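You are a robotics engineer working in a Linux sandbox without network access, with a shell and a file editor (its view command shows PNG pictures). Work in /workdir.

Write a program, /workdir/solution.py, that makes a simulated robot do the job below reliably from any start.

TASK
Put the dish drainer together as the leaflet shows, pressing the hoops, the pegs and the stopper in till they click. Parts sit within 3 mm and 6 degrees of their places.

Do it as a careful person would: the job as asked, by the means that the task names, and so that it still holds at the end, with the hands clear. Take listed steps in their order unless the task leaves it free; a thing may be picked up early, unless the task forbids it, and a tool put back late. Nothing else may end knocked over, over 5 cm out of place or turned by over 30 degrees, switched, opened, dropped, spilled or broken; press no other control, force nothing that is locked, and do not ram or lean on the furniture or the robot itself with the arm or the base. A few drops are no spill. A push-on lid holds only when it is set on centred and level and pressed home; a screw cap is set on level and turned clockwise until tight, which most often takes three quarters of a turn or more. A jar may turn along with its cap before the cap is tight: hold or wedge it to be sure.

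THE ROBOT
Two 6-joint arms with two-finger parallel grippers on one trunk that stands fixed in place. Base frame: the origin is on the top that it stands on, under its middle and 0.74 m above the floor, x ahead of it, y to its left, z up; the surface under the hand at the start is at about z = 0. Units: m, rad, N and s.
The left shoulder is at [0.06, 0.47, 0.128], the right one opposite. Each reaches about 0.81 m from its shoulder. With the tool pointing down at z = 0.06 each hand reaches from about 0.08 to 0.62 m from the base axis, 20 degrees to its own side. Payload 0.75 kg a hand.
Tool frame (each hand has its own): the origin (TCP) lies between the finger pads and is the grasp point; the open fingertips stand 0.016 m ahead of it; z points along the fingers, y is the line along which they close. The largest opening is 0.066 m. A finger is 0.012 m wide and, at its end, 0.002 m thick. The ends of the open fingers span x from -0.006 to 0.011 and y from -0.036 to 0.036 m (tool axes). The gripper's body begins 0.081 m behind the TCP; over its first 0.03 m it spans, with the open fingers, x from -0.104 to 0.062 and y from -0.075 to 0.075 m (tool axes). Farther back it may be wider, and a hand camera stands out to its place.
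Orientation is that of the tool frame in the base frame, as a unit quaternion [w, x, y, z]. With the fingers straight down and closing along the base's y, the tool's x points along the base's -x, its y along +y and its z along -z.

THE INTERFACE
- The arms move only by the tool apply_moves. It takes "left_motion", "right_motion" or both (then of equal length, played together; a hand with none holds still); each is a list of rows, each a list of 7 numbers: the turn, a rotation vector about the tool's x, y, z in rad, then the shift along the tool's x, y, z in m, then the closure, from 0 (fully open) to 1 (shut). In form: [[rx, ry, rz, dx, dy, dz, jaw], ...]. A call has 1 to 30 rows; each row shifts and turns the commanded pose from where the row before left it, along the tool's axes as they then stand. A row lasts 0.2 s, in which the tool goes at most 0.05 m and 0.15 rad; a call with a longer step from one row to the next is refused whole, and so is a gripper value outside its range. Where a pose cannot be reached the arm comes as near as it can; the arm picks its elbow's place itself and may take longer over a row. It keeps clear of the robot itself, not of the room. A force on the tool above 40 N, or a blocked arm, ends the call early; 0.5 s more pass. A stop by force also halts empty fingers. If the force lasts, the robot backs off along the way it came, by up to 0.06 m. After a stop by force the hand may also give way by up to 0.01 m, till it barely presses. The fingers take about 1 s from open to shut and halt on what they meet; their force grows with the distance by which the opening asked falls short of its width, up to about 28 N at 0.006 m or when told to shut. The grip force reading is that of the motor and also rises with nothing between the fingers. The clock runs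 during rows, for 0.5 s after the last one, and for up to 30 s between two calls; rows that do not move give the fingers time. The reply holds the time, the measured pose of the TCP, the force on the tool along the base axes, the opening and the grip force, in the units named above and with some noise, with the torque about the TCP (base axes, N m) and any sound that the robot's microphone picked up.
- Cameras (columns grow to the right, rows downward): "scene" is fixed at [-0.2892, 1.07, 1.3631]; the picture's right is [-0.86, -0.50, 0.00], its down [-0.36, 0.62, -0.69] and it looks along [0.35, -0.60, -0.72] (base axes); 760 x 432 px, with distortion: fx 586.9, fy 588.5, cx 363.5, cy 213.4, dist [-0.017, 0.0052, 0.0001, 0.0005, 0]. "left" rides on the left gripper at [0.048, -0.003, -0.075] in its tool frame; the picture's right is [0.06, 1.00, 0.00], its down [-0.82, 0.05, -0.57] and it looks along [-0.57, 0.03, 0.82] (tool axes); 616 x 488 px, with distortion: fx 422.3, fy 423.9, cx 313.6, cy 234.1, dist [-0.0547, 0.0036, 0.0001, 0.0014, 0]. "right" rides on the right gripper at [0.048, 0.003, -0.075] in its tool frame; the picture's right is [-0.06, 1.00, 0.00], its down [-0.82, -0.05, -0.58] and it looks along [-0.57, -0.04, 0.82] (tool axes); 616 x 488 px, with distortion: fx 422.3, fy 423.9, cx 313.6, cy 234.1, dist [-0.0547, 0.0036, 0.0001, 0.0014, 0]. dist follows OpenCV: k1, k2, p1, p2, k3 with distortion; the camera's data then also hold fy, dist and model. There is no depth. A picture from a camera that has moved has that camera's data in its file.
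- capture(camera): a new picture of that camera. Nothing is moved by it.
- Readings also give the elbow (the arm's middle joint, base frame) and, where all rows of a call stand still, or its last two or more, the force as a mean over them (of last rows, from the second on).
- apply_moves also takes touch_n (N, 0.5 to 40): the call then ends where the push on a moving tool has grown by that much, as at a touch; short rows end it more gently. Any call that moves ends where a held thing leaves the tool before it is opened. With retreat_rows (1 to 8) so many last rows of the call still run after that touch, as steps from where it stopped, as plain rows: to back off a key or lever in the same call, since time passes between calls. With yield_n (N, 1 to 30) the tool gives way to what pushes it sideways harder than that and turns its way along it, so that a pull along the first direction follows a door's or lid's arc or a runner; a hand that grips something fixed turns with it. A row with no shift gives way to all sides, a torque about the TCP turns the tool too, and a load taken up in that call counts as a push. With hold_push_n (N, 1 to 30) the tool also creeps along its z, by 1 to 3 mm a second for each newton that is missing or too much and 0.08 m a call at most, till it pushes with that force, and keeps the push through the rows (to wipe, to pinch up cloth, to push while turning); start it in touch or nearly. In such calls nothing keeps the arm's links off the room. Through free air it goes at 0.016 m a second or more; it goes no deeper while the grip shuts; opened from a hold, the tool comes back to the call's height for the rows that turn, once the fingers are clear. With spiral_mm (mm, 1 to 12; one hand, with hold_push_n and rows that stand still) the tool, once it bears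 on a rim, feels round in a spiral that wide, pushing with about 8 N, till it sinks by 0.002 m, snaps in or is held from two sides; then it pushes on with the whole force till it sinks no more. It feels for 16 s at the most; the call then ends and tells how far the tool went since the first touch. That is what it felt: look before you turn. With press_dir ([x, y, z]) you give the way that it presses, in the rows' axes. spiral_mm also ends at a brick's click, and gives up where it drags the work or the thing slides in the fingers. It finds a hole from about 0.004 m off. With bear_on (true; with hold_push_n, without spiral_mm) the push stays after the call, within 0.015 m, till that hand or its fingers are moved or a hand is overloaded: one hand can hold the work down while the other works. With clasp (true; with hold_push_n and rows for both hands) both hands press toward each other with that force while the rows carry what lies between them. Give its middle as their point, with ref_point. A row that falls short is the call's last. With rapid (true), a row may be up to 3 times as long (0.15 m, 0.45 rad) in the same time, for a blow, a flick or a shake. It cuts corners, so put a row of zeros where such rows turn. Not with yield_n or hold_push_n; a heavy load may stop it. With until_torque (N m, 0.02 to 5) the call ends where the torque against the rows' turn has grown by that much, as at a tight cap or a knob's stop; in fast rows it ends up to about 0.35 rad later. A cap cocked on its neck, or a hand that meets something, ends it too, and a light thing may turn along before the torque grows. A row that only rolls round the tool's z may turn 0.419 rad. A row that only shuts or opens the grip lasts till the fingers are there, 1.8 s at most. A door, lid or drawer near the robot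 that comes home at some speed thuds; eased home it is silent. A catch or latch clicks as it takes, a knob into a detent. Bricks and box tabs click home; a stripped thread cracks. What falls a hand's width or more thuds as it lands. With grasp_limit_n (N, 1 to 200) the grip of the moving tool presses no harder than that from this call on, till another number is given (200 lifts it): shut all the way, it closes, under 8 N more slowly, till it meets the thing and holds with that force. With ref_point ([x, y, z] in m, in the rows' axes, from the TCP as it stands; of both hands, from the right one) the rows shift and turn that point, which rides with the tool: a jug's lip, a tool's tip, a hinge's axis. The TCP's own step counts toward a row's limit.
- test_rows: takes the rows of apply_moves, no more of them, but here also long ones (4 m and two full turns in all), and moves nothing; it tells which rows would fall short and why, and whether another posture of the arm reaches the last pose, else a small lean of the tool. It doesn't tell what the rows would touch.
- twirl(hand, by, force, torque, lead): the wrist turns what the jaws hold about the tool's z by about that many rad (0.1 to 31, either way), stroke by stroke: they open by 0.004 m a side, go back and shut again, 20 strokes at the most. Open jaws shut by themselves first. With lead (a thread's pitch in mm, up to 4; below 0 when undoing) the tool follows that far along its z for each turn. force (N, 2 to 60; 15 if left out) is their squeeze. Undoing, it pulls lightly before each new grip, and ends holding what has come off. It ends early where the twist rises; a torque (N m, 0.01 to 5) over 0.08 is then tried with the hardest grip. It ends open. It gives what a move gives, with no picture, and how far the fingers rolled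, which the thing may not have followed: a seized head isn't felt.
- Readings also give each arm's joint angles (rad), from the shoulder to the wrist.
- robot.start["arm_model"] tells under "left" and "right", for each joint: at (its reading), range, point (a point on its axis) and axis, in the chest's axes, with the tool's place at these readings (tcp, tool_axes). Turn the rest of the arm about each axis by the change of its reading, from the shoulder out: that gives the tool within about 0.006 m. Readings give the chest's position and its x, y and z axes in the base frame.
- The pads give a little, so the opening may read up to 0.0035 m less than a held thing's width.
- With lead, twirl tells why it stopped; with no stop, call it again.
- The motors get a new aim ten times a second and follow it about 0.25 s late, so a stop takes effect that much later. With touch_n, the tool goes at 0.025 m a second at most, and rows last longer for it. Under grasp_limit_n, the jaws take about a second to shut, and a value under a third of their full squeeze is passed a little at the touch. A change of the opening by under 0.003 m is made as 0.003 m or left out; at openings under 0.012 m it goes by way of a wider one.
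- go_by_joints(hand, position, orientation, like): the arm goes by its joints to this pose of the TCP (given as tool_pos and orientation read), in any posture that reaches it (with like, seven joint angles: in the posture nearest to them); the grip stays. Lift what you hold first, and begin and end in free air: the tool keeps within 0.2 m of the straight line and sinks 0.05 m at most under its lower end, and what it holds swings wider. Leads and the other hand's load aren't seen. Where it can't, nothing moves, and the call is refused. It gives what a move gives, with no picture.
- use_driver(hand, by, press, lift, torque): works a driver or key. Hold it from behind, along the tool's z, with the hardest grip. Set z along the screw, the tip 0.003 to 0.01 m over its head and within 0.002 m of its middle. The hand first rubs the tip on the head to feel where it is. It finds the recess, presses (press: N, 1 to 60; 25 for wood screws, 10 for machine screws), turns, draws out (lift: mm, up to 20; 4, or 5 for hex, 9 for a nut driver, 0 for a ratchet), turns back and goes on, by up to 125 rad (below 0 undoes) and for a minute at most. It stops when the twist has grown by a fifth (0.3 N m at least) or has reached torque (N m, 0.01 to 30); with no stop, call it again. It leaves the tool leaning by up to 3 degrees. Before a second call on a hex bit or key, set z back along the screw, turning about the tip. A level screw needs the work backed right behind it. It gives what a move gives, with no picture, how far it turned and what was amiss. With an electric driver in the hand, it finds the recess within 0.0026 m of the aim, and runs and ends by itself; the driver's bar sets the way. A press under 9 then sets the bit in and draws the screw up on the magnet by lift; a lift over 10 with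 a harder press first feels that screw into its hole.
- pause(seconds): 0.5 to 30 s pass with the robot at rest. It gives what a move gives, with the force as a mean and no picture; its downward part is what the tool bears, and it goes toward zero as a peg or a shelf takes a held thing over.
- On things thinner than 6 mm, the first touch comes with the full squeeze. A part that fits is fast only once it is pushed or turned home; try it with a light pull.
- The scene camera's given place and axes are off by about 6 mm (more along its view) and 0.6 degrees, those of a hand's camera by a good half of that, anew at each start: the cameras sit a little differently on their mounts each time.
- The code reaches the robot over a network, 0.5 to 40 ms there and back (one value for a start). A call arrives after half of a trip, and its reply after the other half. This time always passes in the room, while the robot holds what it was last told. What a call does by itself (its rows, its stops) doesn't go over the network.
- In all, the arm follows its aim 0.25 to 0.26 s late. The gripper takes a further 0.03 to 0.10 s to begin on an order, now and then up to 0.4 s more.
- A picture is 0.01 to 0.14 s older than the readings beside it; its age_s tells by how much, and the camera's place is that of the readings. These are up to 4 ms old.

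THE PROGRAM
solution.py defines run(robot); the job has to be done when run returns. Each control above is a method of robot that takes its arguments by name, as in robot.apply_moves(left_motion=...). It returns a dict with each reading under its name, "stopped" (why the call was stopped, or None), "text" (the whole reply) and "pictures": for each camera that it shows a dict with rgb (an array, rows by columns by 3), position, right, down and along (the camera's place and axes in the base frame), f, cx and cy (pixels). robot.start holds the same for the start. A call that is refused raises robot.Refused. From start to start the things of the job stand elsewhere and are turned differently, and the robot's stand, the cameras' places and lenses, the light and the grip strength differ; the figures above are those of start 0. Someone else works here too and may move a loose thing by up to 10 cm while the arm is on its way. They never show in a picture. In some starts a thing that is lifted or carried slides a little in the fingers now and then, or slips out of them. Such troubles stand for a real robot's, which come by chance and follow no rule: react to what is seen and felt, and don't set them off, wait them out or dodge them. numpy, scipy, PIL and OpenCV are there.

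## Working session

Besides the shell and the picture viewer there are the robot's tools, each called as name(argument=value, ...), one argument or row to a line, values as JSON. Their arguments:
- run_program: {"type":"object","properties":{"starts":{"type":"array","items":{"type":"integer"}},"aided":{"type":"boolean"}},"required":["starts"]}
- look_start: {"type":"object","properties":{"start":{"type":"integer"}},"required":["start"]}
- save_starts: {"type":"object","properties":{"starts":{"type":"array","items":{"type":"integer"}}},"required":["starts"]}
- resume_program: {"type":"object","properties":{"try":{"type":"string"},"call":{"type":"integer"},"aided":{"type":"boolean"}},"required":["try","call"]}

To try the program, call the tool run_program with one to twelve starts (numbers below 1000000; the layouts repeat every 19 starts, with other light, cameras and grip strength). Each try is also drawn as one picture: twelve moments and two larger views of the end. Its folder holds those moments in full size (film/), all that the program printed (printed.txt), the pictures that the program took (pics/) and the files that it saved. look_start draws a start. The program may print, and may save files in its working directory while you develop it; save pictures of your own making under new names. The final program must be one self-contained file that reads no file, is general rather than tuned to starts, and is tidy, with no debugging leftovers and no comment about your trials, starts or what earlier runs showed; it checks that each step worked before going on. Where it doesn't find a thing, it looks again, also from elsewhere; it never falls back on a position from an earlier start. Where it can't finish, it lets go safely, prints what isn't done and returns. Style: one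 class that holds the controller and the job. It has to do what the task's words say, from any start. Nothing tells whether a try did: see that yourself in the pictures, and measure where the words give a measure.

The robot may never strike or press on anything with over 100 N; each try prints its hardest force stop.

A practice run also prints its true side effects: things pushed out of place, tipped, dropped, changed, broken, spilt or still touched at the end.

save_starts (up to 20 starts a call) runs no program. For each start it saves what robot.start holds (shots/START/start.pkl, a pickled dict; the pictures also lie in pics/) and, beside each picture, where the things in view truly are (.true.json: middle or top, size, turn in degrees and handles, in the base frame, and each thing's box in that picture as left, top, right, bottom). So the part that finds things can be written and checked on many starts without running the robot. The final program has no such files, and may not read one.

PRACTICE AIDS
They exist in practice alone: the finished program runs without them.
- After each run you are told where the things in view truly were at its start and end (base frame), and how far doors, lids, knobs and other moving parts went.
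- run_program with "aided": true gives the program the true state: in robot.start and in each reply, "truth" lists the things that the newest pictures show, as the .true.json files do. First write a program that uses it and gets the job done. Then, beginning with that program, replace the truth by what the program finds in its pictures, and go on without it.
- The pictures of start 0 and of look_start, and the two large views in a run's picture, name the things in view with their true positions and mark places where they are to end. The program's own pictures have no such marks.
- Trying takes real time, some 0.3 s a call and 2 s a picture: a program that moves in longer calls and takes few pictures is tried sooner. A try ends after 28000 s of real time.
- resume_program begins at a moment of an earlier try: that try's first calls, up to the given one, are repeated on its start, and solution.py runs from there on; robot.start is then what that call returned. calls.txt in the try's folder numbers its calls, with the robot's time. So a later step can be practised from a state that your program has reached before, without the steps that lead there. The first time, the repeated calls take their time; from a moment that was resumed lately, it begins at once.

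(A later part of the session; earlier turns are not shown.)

View /workdir/v/a.png

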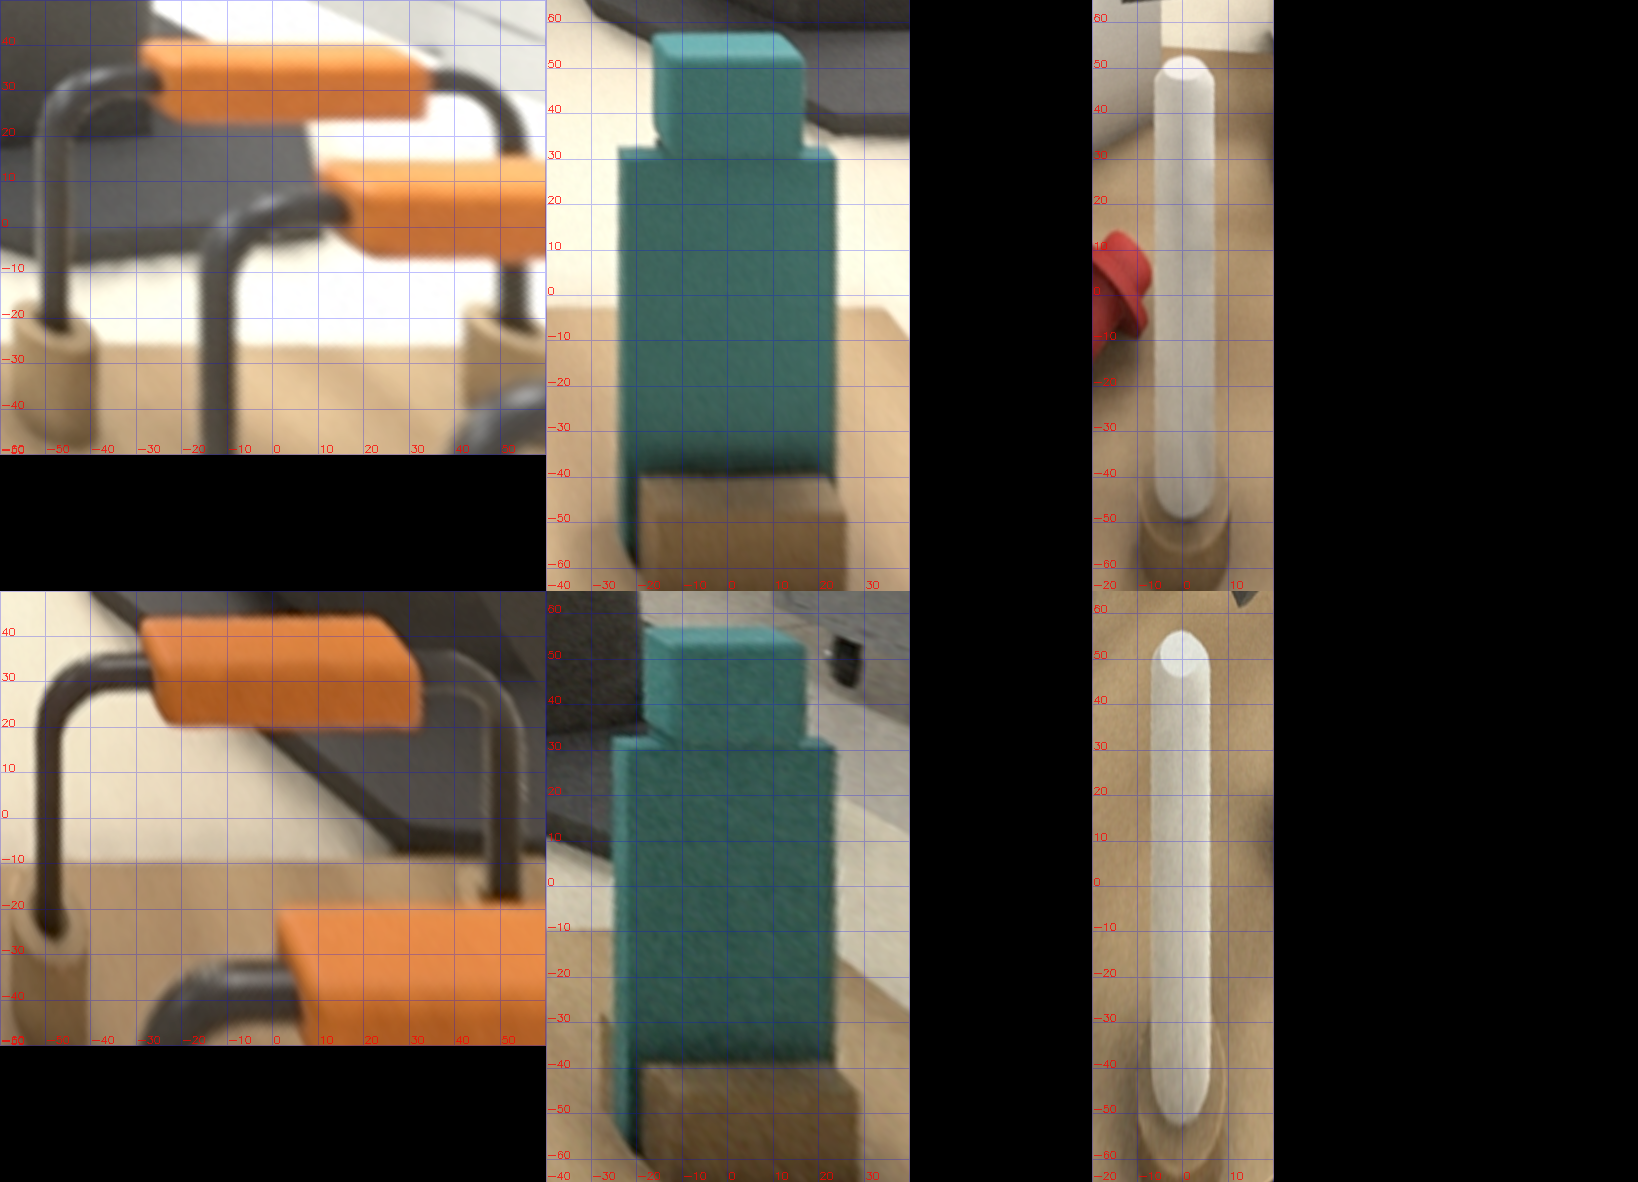

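```bash
cd /workdir && ls && wc -l src/*.py dev/*.py *.py && cat src/a_geo.py
```

```text
an1.py
an2.py
an3.py
build.py
dev
kin.py
mock.py
mont.py
off.py
old
pf.py
pics
runs
shots
solution.py
src
start0
t3.py
t4.py
truth19.pkl
v
   233 src/a_geo.py
   170 src/b_shape.py
    57 src/c_parts.py
   199 src/d_vision.py
   326 src/f_job.py
    30 dev/e1.py
    35 dev/rec.py
    25 an1.py
    17 an2.py
    19 an3.py
     6 build.py
    36 kin.py
    21 mock.py
    16 mont.py
    27 off.py
    41 pf.py
  1047 solution.py
    18 t3.py
     8 t4.py
  2331 total
"""Assembles the dish drainer with two arms and their hand cameras."""

import itertools
from types import SimpleNamespace as Record

import cv2
import numpy as np
from scipy.ndimage import minimum_filter1d
from scipy.optimize import approx_fprime, least_squares
from scipy.sparse.csgraph import dijkstra
from scipy.spatial.distance import cdist
from scipy.spatial.transform import Rotation

MM = 1e-3
DEG = np.pi / 180
EX, EY, EZ = np.eye(3)
DOWN = np.diag([-1.0, 1.0, -1.0])
HANDS = ("left", "right")


# ------------------------------------------------------------------ geometry
# Poses are 4 x 4 matrices. Most helpers also take stacks of them.

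def mm(*values):
    return np.array(values, float) * MM


def length(v):
    return np.linalg.norm(v, axis=-1)


def unit(v):
    return v / np.maximum(length(v), 1e-12)[..., None]


def rot(v):
    """Rotation matrix of a rotation vector."""
    return Rotation.from_rotvec(v).as_matrix()


def rotvec(R):
    return Rotation.from_matrix(R).as_rotvec()


def about(axis, angle):
    """Rotation matrix of a turn about axis 0, 1 or 2."""
    i, j = (axis + 1) % 3, (axis + 2) % 3
    R = np.zeros(np.shape(angle) + (3, 3))
    R[..., axis, axis] = 1
    R[..., i, i] = R[..., j, j] = np.cos(angle)
    R[..., j, i] = np.sin(angle)
    R[..., i, j] = -R[..., j, i]
    return R


def pose(R=np.eye(3), p=(0, 0, 0)):
    M = np.zeros(np.broadcast_shapes(np.shape(R)[:-2], np.shape(p)[:-1]) + (4, 4))
    M[..., :3, :3], M[..., :3, 3], M[..., 3, 3] = R, p, 1
    return M


def shift(p):
    return pose(p=p)


def upright(x, y, z, yaw):
    return pose(about(2, yaw), (x, y, z))


def inv(M):
    R = M[..., :3, :3].swapaxes(-1, -2)
    return pose(R, -(R @ M[..., :3, 3:])[..., 0])


def at(M, P):
    """Where a point, or a list of points, given in the frame M lies."""
    if np.ndim(P) == 1:
        return M[..., :3, :3] @ P + M[..., :3, 3]
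    return P @ M[..., :3, :3].swapaxes(-1, -2) + M[..., None, :3, 3]


def yaw_of(M):
    return np.arctan2(M[1, 0] - M[0, 1], M[0, 0] + M[1, 1])


def angle_between(a, b):
    return np.arccos(np.clip(np.sum(a * b, -1), -1, 1))


def wrap(a, period=2 * np.pi):
    return (a + period / 2) % period - period / 2


def nudge(M, d):
    """M moved by d[:3] and turned about its own origin by d[3:], both in the outer axes."""
    return pose(rot(d[..., 3:]) @ M[..., :3, :3], M[..., :3, 3] + d[..., :3])


def gap(A, B):
    """The nudge that takes B to A."""
    turn = rotvec(A[..., :3, :3] @ B[..., :3, :3].swapaxes(-1, -2))
    return np.concatenate([A[..., :3, 3] - B[..., :3, 3], turn], -1)


def turn_onto(a, b):
    """The smallest rotation that takes direction a to direction b."""
    c = np.cross(a, b)
    axis = unit(c) if length(c) > 1e-9 else unit(np.cross(a, (0.6, 0.64, 0.48)))
    return rot(axis * np.arctan2(length(c), np.dot(a, b)))


def stiffness(position, angle):
    """Information matrix of a pose with these spreads (m and rad; one value or three)."""
    return np.diag(np.r_[np.ones(3) * position, np.ones(3) * angle] ** -2.0)


def grid(centre, reach, step):
    """Points round `centre`, out to `reach` (one value for x and y, or three)."""
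    reach = np.r_[reach, reach, 0] if np.isscalar(reach) else reach
    axes = [c + np.arange(-(r // step), r // step + 0.5) * step for c, r in zip(centre, reach)]
    return np.stack(np.meshgrid(*axes), -1).reshape(-1, 3)


# ------------------------------------------------------------------ the arms

SHOULDER = {"left": shift((0.06, 0.47, 0.128)), "right": shift((0.06, -0.47, 0.128))}
UPPER_ARM, FOREARM, WRIST = np.array([0.06, 0.0, 0.3]), 0.3, 0.1997
JOINT_LOW = np.array([-2.3, -1.3, 0.42, -2.3, 0.3, -2.86])
JOINT_HIGH = np.array([2.3, 1.12, 2.7, 2.3, 2.08, 2.86])
JOINT_SWEEP = np.array([0.45, 0.45, 0.35, 0.2, 0.22, 0.1])
OPEN = 0.066

# Balls (x, y, z, radius) in the tool's frame that fill a finger of the shut hand, and its body.
FINGER_BALLS = mm(-1, 1.5, 15, 2.2, 2.5, 1.5, 15, 2.2, 6, 1.5, 15, 2.2,
                  -3, 3.3, 9, 3, 2.5, 3.3, 9, 3, 8, 3.3, 9, 3,
                  -5, 5.5, 1, 4.5, 2.5, 5.5, 1, 4.5, 10, 5.5, 1, 4.5,
                  -7, 9, -9, 6.5, 2, 9, -9, 6.5, 11, 9, -9, 6.5,
                  -9, 13, -22, 9.5, 2, 13, -22, 9.5, 12, 13, -22, 9.5,
                  -13, 18, -39, 13, 2, 18, -39, 13, 16, 18, -39, 13,
                  -7, 18, -59, 14, 9, 18, -59, 14).reshape(-1, 4)
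BODY_BALLS = np.vstack(
    [mm(x, y, -86, 16) for x in (-12, 12) for y in range(-62, 63, 25)]
    + [mm(52, 0, -82, 14), mm(36, 0, -94, 15), mm(-80, 9, -114, 28), mm(-80, -9, -114, 28),
       mm(-42, 0, -115, 25), mm(0, 0, -122, 34), mm(0, 0, -160, 42)])


def read_tool(reply, hand):
    quaternion = np.roll(reply[hand + "_orientation"], -1)
    return pose(Rotation.from_quat(quaternion).as_matrix(), reply[hand + "_tool_pos"])


def chain(root, q):
    """The tool's pose, the six joint axes and a point on each; `root` is the shoulder's pose."""
    waist = root[:3, :3] @ about(2, q[..., 0])
    elbow = root[:3, 3] + waist @ about(1, q[..., 1]) @ UPPER_ARM
    fore = waist @ about(1, q[..., 1] + q[..., 2])
    wrist = elbow + FOREARM * fore[..., 2]
    bent = fore @ about(2, q[..., 3]) @ about(1, q[..., 4])
    axes = [waist[..., 2], waist[..., 1], waist[..., 1], fore[..., 2], bent[..., 1], bent[..., 2]]
    spots = [root[:3, 3] + 0 * elbow] * 2 + [elbow] + [wrist] * 3
    tool = pose(bent @ about(2, q[..., 5]), wrist + WRIST * bent[..., 2])
    return tool, np.stack(axes, -2), np.stack(spots, -2)


def tool_at(root, q):
    return chain(root, q)[0]


def jacobian(root, q, point):
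    """Nudge of a frame at `point` that rides on the tool, for each joint's turn."""
    _, axes, spots = chain(root, q)
    return np.c_[np.cross(axes, point - spots), axes].T


def solve_joints(root, M):
    """Joint angles for a tool pose; the arm is stretched toward a pose beyond its reach."""
    M = inv(root) @ M
    w = M[..., :3, 3] - WRIST * M[..., :3, 2]
    upper, crank = length(UPPER_ARM), np.arctan2(UPPER_ARM[0], UPPER_ARM[2])
    cosine = (length(w) ** 2 - upper ** 2 - FOREARM ** 2) / (2 * upper * FOREARM)
    bend = np.arccos(np.clip(cosine, -1, 1))
    waist = np.arctan2(w[..., 1], w[..., 0])
    lean = (np.arctan2(length(w[..., :2]), w[..., 2]) - crank
            - np.arctan2(FOREARM * np.sin(bend), upper + FOREARM * np.cos(bend)))
    W = about(1, -lean - bend - crank) @ about(2, -waist) @ M[..., :3, :3]
    return np.stack([waist, lean, bend + crank, np.arctan2(W[..., 1, 2], W[..., 0, 2]),
                     np.arccos(np.clip(W[..., 2, 2], -1, 1)),
                     np.arctan2(W[..., 2, 1], -W[..., 2, 0])], -1)


def joint_room(q):
    """How far the joints are from their limits; below zero they are beyond."""
    return np.minimum(q - JOINT_LOW, JOINT_HIGH - q).min(-1)


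def joint_distance(a, b):
    """Roughly how far the hand travels between two postures."""
    return length((a - b) * JOINT_SWEEP)


def placed(M, balls):
    """Balls given in the frame M."""
    P = at(M, balls[:, :3])
    return np.concatenate([P, np.broadcast_to(balls[:, 3:], P.shape[:-1] + (1,))], -1)


def hand_balls(opening):
    finger = FINGER_BALLS + (0, opening / 2, 0, 0)
    return np.vstack([finger, finger * (1, -1, 1, 1), BODY_BALLS])


def link_balls(root, q):
    """Balls that fill the forearm, from the wrist back, and the upper arm."""
    spots = chain(root, q)[2]
    shoulder, elbow, wrist = (spots[..., k:k + 1, :] for k in (1, 2, 3))
    t = np.linspace(0, 1, 8)[:, None]
    P = np.concatenate([wrist + t * (elbow - wrist), elbow + t[1:5] * (shoulder - elbow)], -2)
    radius = mm(42, 36, 34, 34, 36, 36, 38, 48, 45, 42, 42, 42)[:, None]
    return np.concatenate([P, np.broadcast_to(radius, P.shape[:-1] + (1,))], -1)


def ball_gaps(A, B):
    """For each ball of A, the gap to the nearest ball of B."""
    flat = A.reshape(-1, 4)
    return ((cdist(flat[:, :3], B[:, :3]) - B[:, 3]).min(1) - flat[:, 3]).reshape(A.shape[:-1])


def cheapest_way(cost):
    """The nodes on the cheapest way from node 0 to node 1."""
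    before, way = dijkstra(cost, indices=1, return_predecessors=True)[1], [0]
    while way[-1] != 1:
        way.append(int(before[way[-1]]))
    return way
```

```bash
cd /workdir && cat src/b_shape.py src/c_parts.py
```

```text
# ------------------------------------------------------------------ shapes
# A shape is a set of edge points, which the cameras look for, and of solids (boxes and
# cylinders), which hide edges and which the hands keep clear of.

GREY, WHITE, RED, TEAL, ORANGE = range(5)
TINTS = np.array([[0.3, 0.45, 0.25], [-0.3, 0.2, 1.1], [1.0, -1.0, 0.0],
                  [-1.3, 0.6, 0.7], [1.1, -0.7, -0.4]], np.float32)


def points(P, tangent, face, other_face, inside, tint, radius=0.0):
    """Edge points between two faces; `inside` is 1 where the thing is brighter in the tint
    than what lies around it and -1 where it is darker. With a second face the edge counts
    only as an outline; with a radius the points lie on the axis of a round bar."""
    rows = np.zeros((len(P), 15))
    rows[:, :3], rows[:, 3:6], rows[:, 6:9], rows[:, 9:12] = P, tangent, face, other_face
    rows[:, 12:] = inside, tint, radius
    return [("edge", rows)]


def between(a, b, n):
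    return a + np.outer((np.arange(n) + 0.5) / max(n, 1), b - a)


def box(lo, hi):
    return [("solid", (shift((lo + hi) / 2), np.abs(hi - lo) / 2, False))]


def tube(a, b, radius):
    half = np.array([radius, radius, length(b - a) / 2])
    return [("solid", (pose(turn_onto(EZ, unit(b - a)), (a + b) / 2), half, True))]


def ring(centre, radius, n, inside, tint, face=0 * EZ):
    a = (np.arange(n) + 0.5) * 2 * np.pi / n
    out = np.c_[np.cos(a), np.sin(a), 0 * a]
    return points(centre + radius * out, np.cross(EZ, out), out, face, inside, tint)


def bar(a, b, radius, n, inside, tint):
    """A round bar with its two outlines."""
    P, along = between(a, b, n), unit(b - a)
    return (points(P, along, 0, 0, inside, tint, radius)
            + points(P, -along, 0, 0, inside, tint, radius) + tube(a, b, radius))


def frame(centre, half, n, inside, tint, face=0 * EZ, cut=1 * MM):
    """A level rectangle, less `cut` at the corners; n points along x and along y."""
    items = []
    for k, side in itertools.product((0, 1), (1, -1)):
        out, along = side * np.eye(3)[k], np.eye(3)[1 - k]
        middle, reach = centre + out * half[k], along * (half[1 - k] - cut)
        items += points(between(middle - reach, middle + reach, n[1 - k]), along, out, face,
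                        inside, tint)
    return items


def outline(lo, hi, n, inside, tint, bevel=0.0):
    """The twelve edges of a box; n points along x, y and z."""
    items, centre, half, E = [], (lo + hi) / 2, (hi - lo) / 2, np.eye(3)
    for k, s, t in itertools.product(range(3), (1, -1), (1, -1)):
        i, j = (k + 1) % 3, (k + 2) % 3
        middle = centre + s * E[i] * (half[i] - bevel) + t * E[j] * (half[j] - bevel)
        reach = E[k] * (half[k] - 2 * bevel)
        items += points(between(middle - reach, middle + reach, n[k]), E[k], s * E[i], t * E[j],
                        inside, tint)
    return items


def walls(centre, half, height, thick):
    """The four walls of an open box that stands on `centre`."""
    items = []
    for k, side in itertools.product((0, 1), (1, -1)):
        lo, hi = np.r_[-half, 0.0], np.r_[half, height]
        lo[k], hi[k] = side * half[k], side * (half[k] - thick)
        items += box(centre + lo, centre + hi)
    return items


def shape(items, plain=False):
    """A plain shape is of one colour, so that its edges do not show against itself."""
    solids = [item for kind, item in items if kind == "solid"]
    edges = [item for kind, item in items if kind == "edge"]
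    return Record(edges=np.vstack([np.zeros((0, 15))] + edges), plain=plain,
                  poses=np.array([s[0] for s in solids]).reshape(-1, 4, 4),
                  half=np.array([s[1] for s in solids]).reshape(-1, 3),
                  round=np.array([s[2] for s in solids], bool))


def gather(things, balls=np.zeros((0, 4))):
    """The solids of (shape, pose) pairs, and some balls, as one obstacle."""
    things = list(things) + [(shape([]), np.eye(4))]
    return Record(poses=np.concatenate([M @ s.poses for s, M in things]),
                  half=np.concatenate([s.half for s, _ in things]),
                  round=np.concatenate([s.round for s, _ in things]), balls=balls)


def in_solids(solids, P):
    """The points in each solid's own frame: solids by points by 3."""
    return (P[None] - solids.poses[:, None, :3, 3]) @ solids.poses[:, :3, :3]


def solid_gaps(solids, balls, most=0.05):
    """For each ball, the gap to the nearest solid, or `most` if it is wider."""
    flat = balls.reshape(-1, 4)
    gaps = np.full(len(flat), most)
    near = cdist(solids.poses[:, :3, 3], flat[:, :3]) - flat[:, 3]
    s, b = np.nonzero(near < length(solids.half)[:, None] + most)
    L = np.abs(np.einsum("ni,nij->nj", flat[b, :3] - solids.poses[s, :3, 3],
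                         solids.poses[s, :3, :3]))
    k = solids.round[s]
    L[k, 0] = np.hypot(L[k, 0], L[k, 1])
    L -= solids.half[s]
    L[k, 1] = -1
    np.minimum.at(gaps, b, length(np.maximum(L, 0)) + np.minimum(L.max(1), 0) - flat[b, 3])
    return gaps.reshape(balls.shape[:-1])


def hidden(solids, eye, P, grow):
    """Which of the points the solids, grown by `grow`, hide from the eye."""
    if not len(solids.half) or not len(P):
        return np.zeros(len(P), bool)
    o = in_solids(solids, eye[None])
    d = (P - eye)[None] @ solids.poses[:, :3, :3]
    d[np.abs(d) < 1e-9] = 1e-9
    half = np.maximum(solids.half + grow, 1e-5)[:, None]
    t0, t1 = (-half - o) / d, (half - o) / d
    near, far = np.minimum(t0, t1).max(2), np.maximum(t0, t1).min(2)
    k = solids.round
    a, b = np.sum(d[k, :, :2] ** 2, 2), np.sum(d[k, :, :2] * o[k, :, :2], 2)
    root = np.sqrt(np.maximum(b * b - a * (np.sum(o[k, :, :2] ** 2, 2) - half[k, :, 0] ** 2), 0))
    near[k], far[k] = np.maximum(near[k], (-b - root) / a), np.minimum(far[k], (-b + root) / a)
    return ((near < far) & (near < 1) & (far > 0)).any(0)


def behind_balls(balls, eye, P):
    """Which of the points the balls hide from the eye."""
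    far, centre = length(P - eye), balls[:, :3] - eye
    along = unit(P - eye) @ centre.T
    inside = np.sum(centre ** 2, 1) - along ** 2 < balls[:, 3] ** 2
    return (inside & (along > 0) & (along < far[:, None] + balls[:, 3])).any(1)


def edges_from(form, eye):
    """Edge points and outward directions for an eye in the shape's frame, and which count."""
    E = form.edges
    P, out = E[:, :3].copy(), E[:, 6:9] + E[:, 9:12]
    w = eye - P
    counts = np.sum(w * E[:, 6:9], 1) * np.sum(w * E[:, 9:12], 1) <= 0
    k = E[:, 14] > 0
    along, radius = E[k, 3:6], E[k, 14:]
    w = w[k] - np.sum(w[k] * along, 1, keepdims=True) * along
    ratio = np.minimum(radius / np.maximum(length(w), 1e-9)[:, None], 0.99)
    out[k] = ratio * unit(w) + np.sqrt(1 - ratio ** 2) * np.cross(along, unit(w))
    P[k] += radius * out[k]
    return P, out, counts


def visible_edges(form, eye, among=None):
    """Numbers, places and outward directions of the edge points that show from the eye."""
    P, out, counts = edges_from(form, eye)
    k = np.flatnonzero(counts if among is None else counts & among(P))
    if form.plain:
        ray = unit(P[k] - eye)
        aside = unit(out[k] - np.sum(out[k] * ray, 1, keepdims=True) * ray)
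        k = k[~hidden(form, eye, P[k] + 1.2 * MM * aside + 0.2 * ray, 0.0)]
    else:
        k = k[~hidden(form, eye, P[k], -0.5 * MM)]
    return k, P[k], out[k]


# ------------------------------------------------------------------ the kit
# The base's frame: x along its rails toward the pockets, y toward the pegs, z up.

PEG_SOCKETS = [mm(-145 + 66 * i, 85, 31.7) for i in range(4)]
HOOP_SOCKETS = [mm(-150 + 35 * i, -50, 30.7) for i in range(7)]
DRAIN = mm(135, 93, 13.3)
POCKETS = [mm(133.3, 13, 5), mm(133.3, -77.2, 5)]
POCKET_TOP = 36 * MM
BASE_HALF = mm(180, 130)


def socket(top, foot, radius, bore, n):
    return (tube(np.r_[top[:2], foot], top - mm(0, 0, 2), radius)
            + ring(top, radius, n + 4, 1, GREY) + ring(top - mm(0, 0, 1.3), bore, n, -1, GREY))


def base_shape():
    items = []
    for first, last, y in ((-167.1, 75.1, 85), (-165, 75, 0), (-165, 75, -100)):
        centre, half = mm((first + last) / 2, y, 0), mm((last - first) / 2, 7.45)
        items += box(centre - np.r_[half, 0], centre + np.r_[half, 16.8 * MM])
        items += frame(centre + mm(0, 0, 16.8), half, (28, 2), -1, GREY, EZ)
        items += frame(centre + mm(0, 0, 5.2), half, (28, 2), -1, GREY, -EZ)
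    for top in PEG_SOCKETS:
        items += socket(top, 16 * MM, 7.3 * MM, 4.12 * MM, 12)
    for top, side in itertools.product(HOOP_SOCKETS, (50, -50)):
        items += socket(top + mm(0, side, 0), 16 * MM, 6.9 * MM, 3.07 * MM, 10)
    items += socket(DRAIN, 0, 14.5 * MM, 9.03 * MM, 20)
    for floor in POCKETS:
        items += walls(floor, mm(30.9, 39.5), POCKET_TOP - floor[2], 2 * MM)
        items += frame(floor + mm(0, 0, 31), mm(30.9, 39.5), (8, 10), -1, GREY, EZ)
        items += frame(floor + mm(0, 0, 0.2), mm(30.9, 39.5), (8, 10), -1, GREY, -EZ)
        items += frame(floor + mm(0, 0, 0.2), mm(28.9, 37.5), (8, 10), 1, GREY)
    items += frame(mm(0, 0, 22), mm(177.4, 127.3), (24, 18), -1, GREY, cut=20 * MM)
    items += walls(mm(0, 0, 0), BASE_HALF, 21.5 * MM, 2.2 * MM)
    return shape(items + box(np.r_[-BASE_HALF, 0], np.r_[BASE_HALF, 4.5 * MM]))


BASE = base_shape()
STAND = shape(box(mm(-300, -900, -100), mm(900, 900, 0)) + tube(mm(0, 0, 0), mm(0, 0, 900), 50 * MM)
              + tube(mm(60, 470, 0), mm(60, 470, 25), 120 * MM)
              + tube(mm(60, 470, 0), mm(60, 470, 160), 70 * MM)
              + tube(mm(60, -470, 0), mm(60, -470, 25), 120 * MM)
              + tube(mm(60, -470, 0), mm(60, -470, 160), 70 * MM))
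UNSEEN = shape(box(mm(120, -550, 0), mm(700, 550, 135)) + box(mm(520, -350, 0), mm(800, 350, 300)))


def unseen_beside(base):
    """The space round the base that may be taken up before it has been looked at."""
    corners = at(base, np.array([(x, y, 0) for x in (-1, 1) for y in (-1, 1)]) * np.r_[BASE_HALF, 0])
    (_, right, _), (far, left, _) = corners.min(0), corners.max(0) + 0.015
    return shape(box(np.array([0.12, left, 0]), mm(700, 550, 135))
                 + box(mm(120, -550, 0), np.array([0.7, right - 0.015, 0.125]))
                 + box(np.array([far, -0.35, 0]), mm(800, 350, 135))
                 + box(np.array([far + 0.06, -0.35, 0]), mm(800, 350, 300)))
```

```bash
cd /workdir && cat src/d_vision.py
```

```text
# ------------------------------------------------------------------ pictures

FINGER_HULLS = [mm(-3, 0, 17, 8, 0, 17, -3, 2.5, 17, 8, 2.5, 17,
                   -24, 7, -45, 18, 5, -33, -24, 28, -45, 18, 24, -33),
                mm(18, 5, -31, 18, 29, -31, 25, 5, -41, 25, 30, -41, -24, 7, -45, -24, 28, -45,
                   -18, 7, -62, -18, 30, -62, 21, 7, -62, 21, 30, -62)]
BINS = 16


def camera_pose(picture):
    U, _, V = np.linalg.svd(np.c_[picture["right"], picture["down"], picture["along"]])
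    return pose(U @ V, picture["position"])


def make_view(picture, cam):
    """A picture prepared for measuring, with the camera's pose `cam`."""
    rgb = np.asarray(picture["rgb"])
    smooth = cv2.GaussianBlur(rgb.astype(np.float32), (0, 0), 0.7)
    return Record(rgb=rgb, smooth=smooth, tints=[smooth @ t for t in TINTS], cam=cam, maps={},
                  focal=np.array([picture["f"], picture.get("fy", picture["f"])]),
                  centre=np.array([picture["cx"], picture["cy"]]),
                  dist=np.array(picture.get("dist", np.zeros(5)), float),
                  size=np.array(rgb.shape[1::-1]), free=np.ones(rgb.shape[:2], bool))


def moved_view(view, cam):
    return Record(**{**vars(view), "cam": cam})


def project(view, P):
    """Pixels of points; those behind the camera fall far outside the picture."""
    C = (P - view.cam[:3, 3]) @ view.cam[:3, :3]
    z = np.maximum(C[..., 2], 1e-3)
    x, y = C[..., 0] / z, C[..., 1] / z
    k1, k2, p1, p2, k3 = view.dist
    r2 = np.minimum(x * x + y * y, 2.0)
    g = 1 + r2 * (k1 + r2 * (k2 + r2 * k3))
    cross = 2 * np.clip(x * y, -1, 1)
    uv = np.stack([x * g + p1 * cross + p2 * (r2 + 2 * np.minimum(x * x, 2)),
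                   y * g + p2 * cross + p1 * (r2 + 2 * np.minimum(y * y, 2))], -1)
    return np.where(C[..., 2:] > 5e-3, uv * view.focal + view.centre, -1e4)


def rays(view, uv):
    """Directions in which the pixels look."""
    K = np.r_[np.c_[np.diag(view.focal), view.centre], [EZ]]
    xy = cv2.undistortPoints(np.reshape(uv, (-1, 1, 2)).astype(float), K, view.dist)[:, 0]
    return unit(np.c_[xy, np.ones(len(xy))] @ view.cam[:3, :3].T)


def in_picture(view, uv, margin=3):
    """Which pixels lie in the picture and are not covered by the fingers."""
    inside = ((uv > margin) & (uv < view.size - 1 - margin)).all(-1)
    ij = np.where(inside[..., None], uv, 0).round().astype(int)
    return inside & view.free[ij[..., 1], ij[..., 0]]


def cover_fingers(view, mount, opening, margin):
    """Marks the pixels that the hand's own fingers cover."""
    mask = np.zeros(view.free.shape, np.uint8)
    for piece, side in itertools.product(FINGER_HULLS, (1, -1)):
        P = (piece.reshape(-1, 3) + EY * opening / 2) * (1, side, 1)
        uv = project(moved_view(view, mount), P)
        uv = np.clip(uv[uv[:, 0] > -9e3], -4e3, 4e3)
        cv2.fillConvexPoly(mask, cv2.convexHull(uv.round().astype(np.int32)), 1)
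    disc = cv2.getStructuringElement(cv2.MORPH_ELLIPSE, (2 * margin + 1,) * 2)
    view.free = cv2.dilate(mask, disc) == 0


def edge_pixels(view, form, k, M, P, out):
    """Pixels of the edge points and the picture's normals there, toward the brighter side."""
    R, P = M[..., :3, :3].swapaxes(-1, -2), at(M, P)
    uv = project(view, P)
    normal = unit(project(view, P + 1e-4 * form.edges[k, 3:6] @ R) - uv)[..., ::-1] * (1, -1)
    side = np.sum((project(view, P + 1e-4 * out @ R) - uv) * normal, -1) * form.edges[k, 12]
    return P, uv, normal * np.where(side > 0, -1, 1)[..., None]


def samples(view, form, M, around=None):
    """The numbers of the edge points of a shape at pose M that the view can see."""
    k, P, _ = visible_edges(form, at(inv(M), view.cam[:3, 3]),
                            lambda P: in_picture(view, project(view, at(M, P))))
    if around is not None:
        eye, P = view.cam[:3, 3], at(M, P)
        k = k[~hidden(around, eye, P, 0.5 * MM) & ~behind_balls(around.balls, eye, P)]
    return k


def expect(view, form, k, M):
    """Pixels and normals of some edge points, and how they move as the shape is nudged."""
    P, out, _ = edges_from(form, at(inv(M), view.cam[:3, 3]))
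    P, uv, normal = edge_pixels(view, form, k, M, P[k], out[k])
    pull = np.sum((project(view, P + 1e-5 * np.eye(3)[:, None]) - uv) * normal, 2).T / 1e-5
    return uv, normal, np.c_[pull, np.cross(P - M[:3, 3], pull)]


def measure(view, form, k, M, reach):
    """How far, in pixels, the picture's edges lie from the shape's, and how strong they are."""
    uv, normal, J = expect(view, form, k, M)
    s = np.arange(-reach - 1.5, reach + 1.6, 0.5)
    grid = (uv[:, None, None] + s[:, None] * normal[:, None, None]
            + np.array([-1, 0, 1])[:, None, None] * (normal[:, ::-1] * (1, -1))[:, None, None])
    profile, tints = np.zeros((len(k), len(s))), form.edges[k, 13].astype(int)
    for tint in np.unique(tints):
        strip = grid[tints == tint].reshape(-1, len(s), 2).astype(np.float32)
        values = cv2.remap(view.tints[tint], strip, None, cv2.INTER_CUBIC,
                           borderMode=cv2.BORDER_REPLICATE)
        profile[tints == tint] = values.reshape(-1, 3, len(s)).mean(1)
    slope = profile[:, 2:] - profile[:, :-2]
    slope = np.where(form.edges[k, 12:13] == 0, np.abs(slope), slope)
    before, top, after, s = slope[:, :-2], slope[:, 1:-1], slope[:, 2:], s[2:-2]
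    merit = np.minimum(top, 12 + 0.15 * top) * np.exp(-(s / reach) ** 2)
    merit *= (top >= before) & (top > after) & (top > 1.5)
    best = np.arange(len(k)), merit.argmax(1)
    bend = np.minimum(before[best] - 2 * top[best] + after[best], -1e-6)
    found = (merit[best] > 0) & in_picture(view, uv, 1)
    offset = np.where(found, s[best[1]] + 0.25 * (before[best] - after[best]) / bend, 0)
    return offset, top[best] * found, J * found[:, None]


def fit(views, form, M, prior, around=None, reaches=(8, 5, 3, 2, 2), anchor=None):
    """Fits a shape's pose to the edges in the views, held toward `anchor` by the prior."""
    anchor = M if anchor is None else anchor
    result = Record(pose=M, info=np.zeros((6, 6)), hits=0, share=0.0, merit=0.0)
    for step, reach in enumerate(reaches):
        if step % 2 == 0:
            seen = [(view, samples(view, form, M, around)) for view in views]
        found = [measure(view, form, k, M, reach) for view, k in seen if len(k)]
        if not found:
            return result
        offset, strength, J = (np.concatenate(column) for column in zip(*found))
        trust, d = np.minimum(strength / 10, 1) ** 2, np.zeros(6)
        for scale in (0.7, 0.4, 0.25, 0.25):
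            weight = trust / (1 + ((offset - J @ d) / (scale * reach)) ** 2) ** 2
            info = J.T @ (J * weight[:, None])
            d = np.linalg.solve(info + prior, J.T @ (weight * offset) + prior @ gap(anchor, M))
        M = nudge(M, d)
    good = (strength > 2.5) & (np.abs(offset - J @ d) < 1)
    return Record(pose=M, info=info, hits=int(good.sum()), share=good.mean(),
                  merit=good.sum() * good.mean() ** 2)


def edge_maps(view, tint, blur):
    """How much each pixel's surroundings look like an edge of each direction."""
    if (tint, blur) not in view.maps:
        image = cv2.GaussianBlur(view.tints[tint], (0, 0), 0.9)
        gx, gy = (cv2.Sobel(image, cv2.CV_32F, *order) / 8 for order in ((1, 0), (0, 1)))
        size = np.hypot(gx, gy) + 1e-3
        weight = size ** 2 / (size ** 2 + (3.5 if tint <= WHITE else 7) ** 2) * view.free
        disc = cv2.getStructuringElement(cv2.MORPH_ELLIPSE, (2 * (blur // 2) + 1,) * 2)
        maps = []
        for a in np.arange(BINS) * 2 * np.pi / BINS:
            along = np.maximum(gx * np.float32(np.cos(a)) + gy * np.float32(np.sin(a)), 0) / size
            spread = cv2.dilate((along ** 2) ** 3 * weight, disc)
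            maps.append(cv2.GaussianBlur(spread, (0, 0), 0.5 * blur))
        view.maps[tint, blur] = np.array(maps)
    return view.maps[tint, blur]


def sweep(views, form, turns, places, blur, most=60):
    """Scores a shape at every pair of a rotation and a place: turns by places."""
    total, count = np.zeros((2, len(turns), len(places)))
    for (i, R), view in itertools.product(enumerate(turns), views):
        k, P, out = visible_edges(form, (view.cam[:3, 3] - places.mean(0)) @ R)
        pick = np.unique(np.linspace(0, len(k) - 1, most).astype(int))[:len(k)]
        k, P, out = k[pick], P[pick], out[pick]
        _, uv, normal = edge_pixels(view, form, k, pose(R, places), P, out)
        inside = in_picture(view, uv)
        u, v = np.where(inside[..., None], uv, 0).round().astype(int).transpose(2, 0, 1)
        b = np.round(np.arctan2(normal[..., 1], normal[..., 0]) * BINS / (2 * np.pi)).astype(int)
        for tint in np.unique(form.edges[k, 13]).astype(int):
            m = form.edges[k, 13] == tint
            value = edge_maps(view, tint, blur)[b[:, m] % BINS, v[:, m], u[:, m]]
            total[i] += (value * inside[:, m]).sum(1)
        count[i] += inside.sum(1)
    return total / (count + 0.25 * most * len(views))


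def best_poses(scores, turns, places, n, apart=0.012, angle=15 * DEG):
    """The n best of the swept poses that differ from each other."""
    chosen = []
    for index in np.argsort(-scores, axis=None)[:60 * n]:
        i, j = np.unravel_index(index, scores.shape)
        if all(length(M[:3, 3] - places[j]) > apart
               or np.trace(M[:3, :3].T @ turns[i]) < 1 + 2 * np.cos(angle) for M in chosen):
            chosen.append(pose(turns[i], places[j]))
        if len(chosen) == n:
            break
    return chosen


def search(views, form, turns, places, blur, prior, around=None, tries=5, most=60):
    """The best fit of a shape that starts from one of these rotations and places."""
    scores = sweep(views, form, turns, places, blur, most)
    reaches = (1.5 * blur + 1, 1.5 * blur + 1, blur + 2, blur + 1, 4, 3, 2, 2)
    return max((fit(views, form, M, prior, around, reaches)
                for M in best_poses(scores, turns, places, tries)), key=lambda found: found.merit)
```

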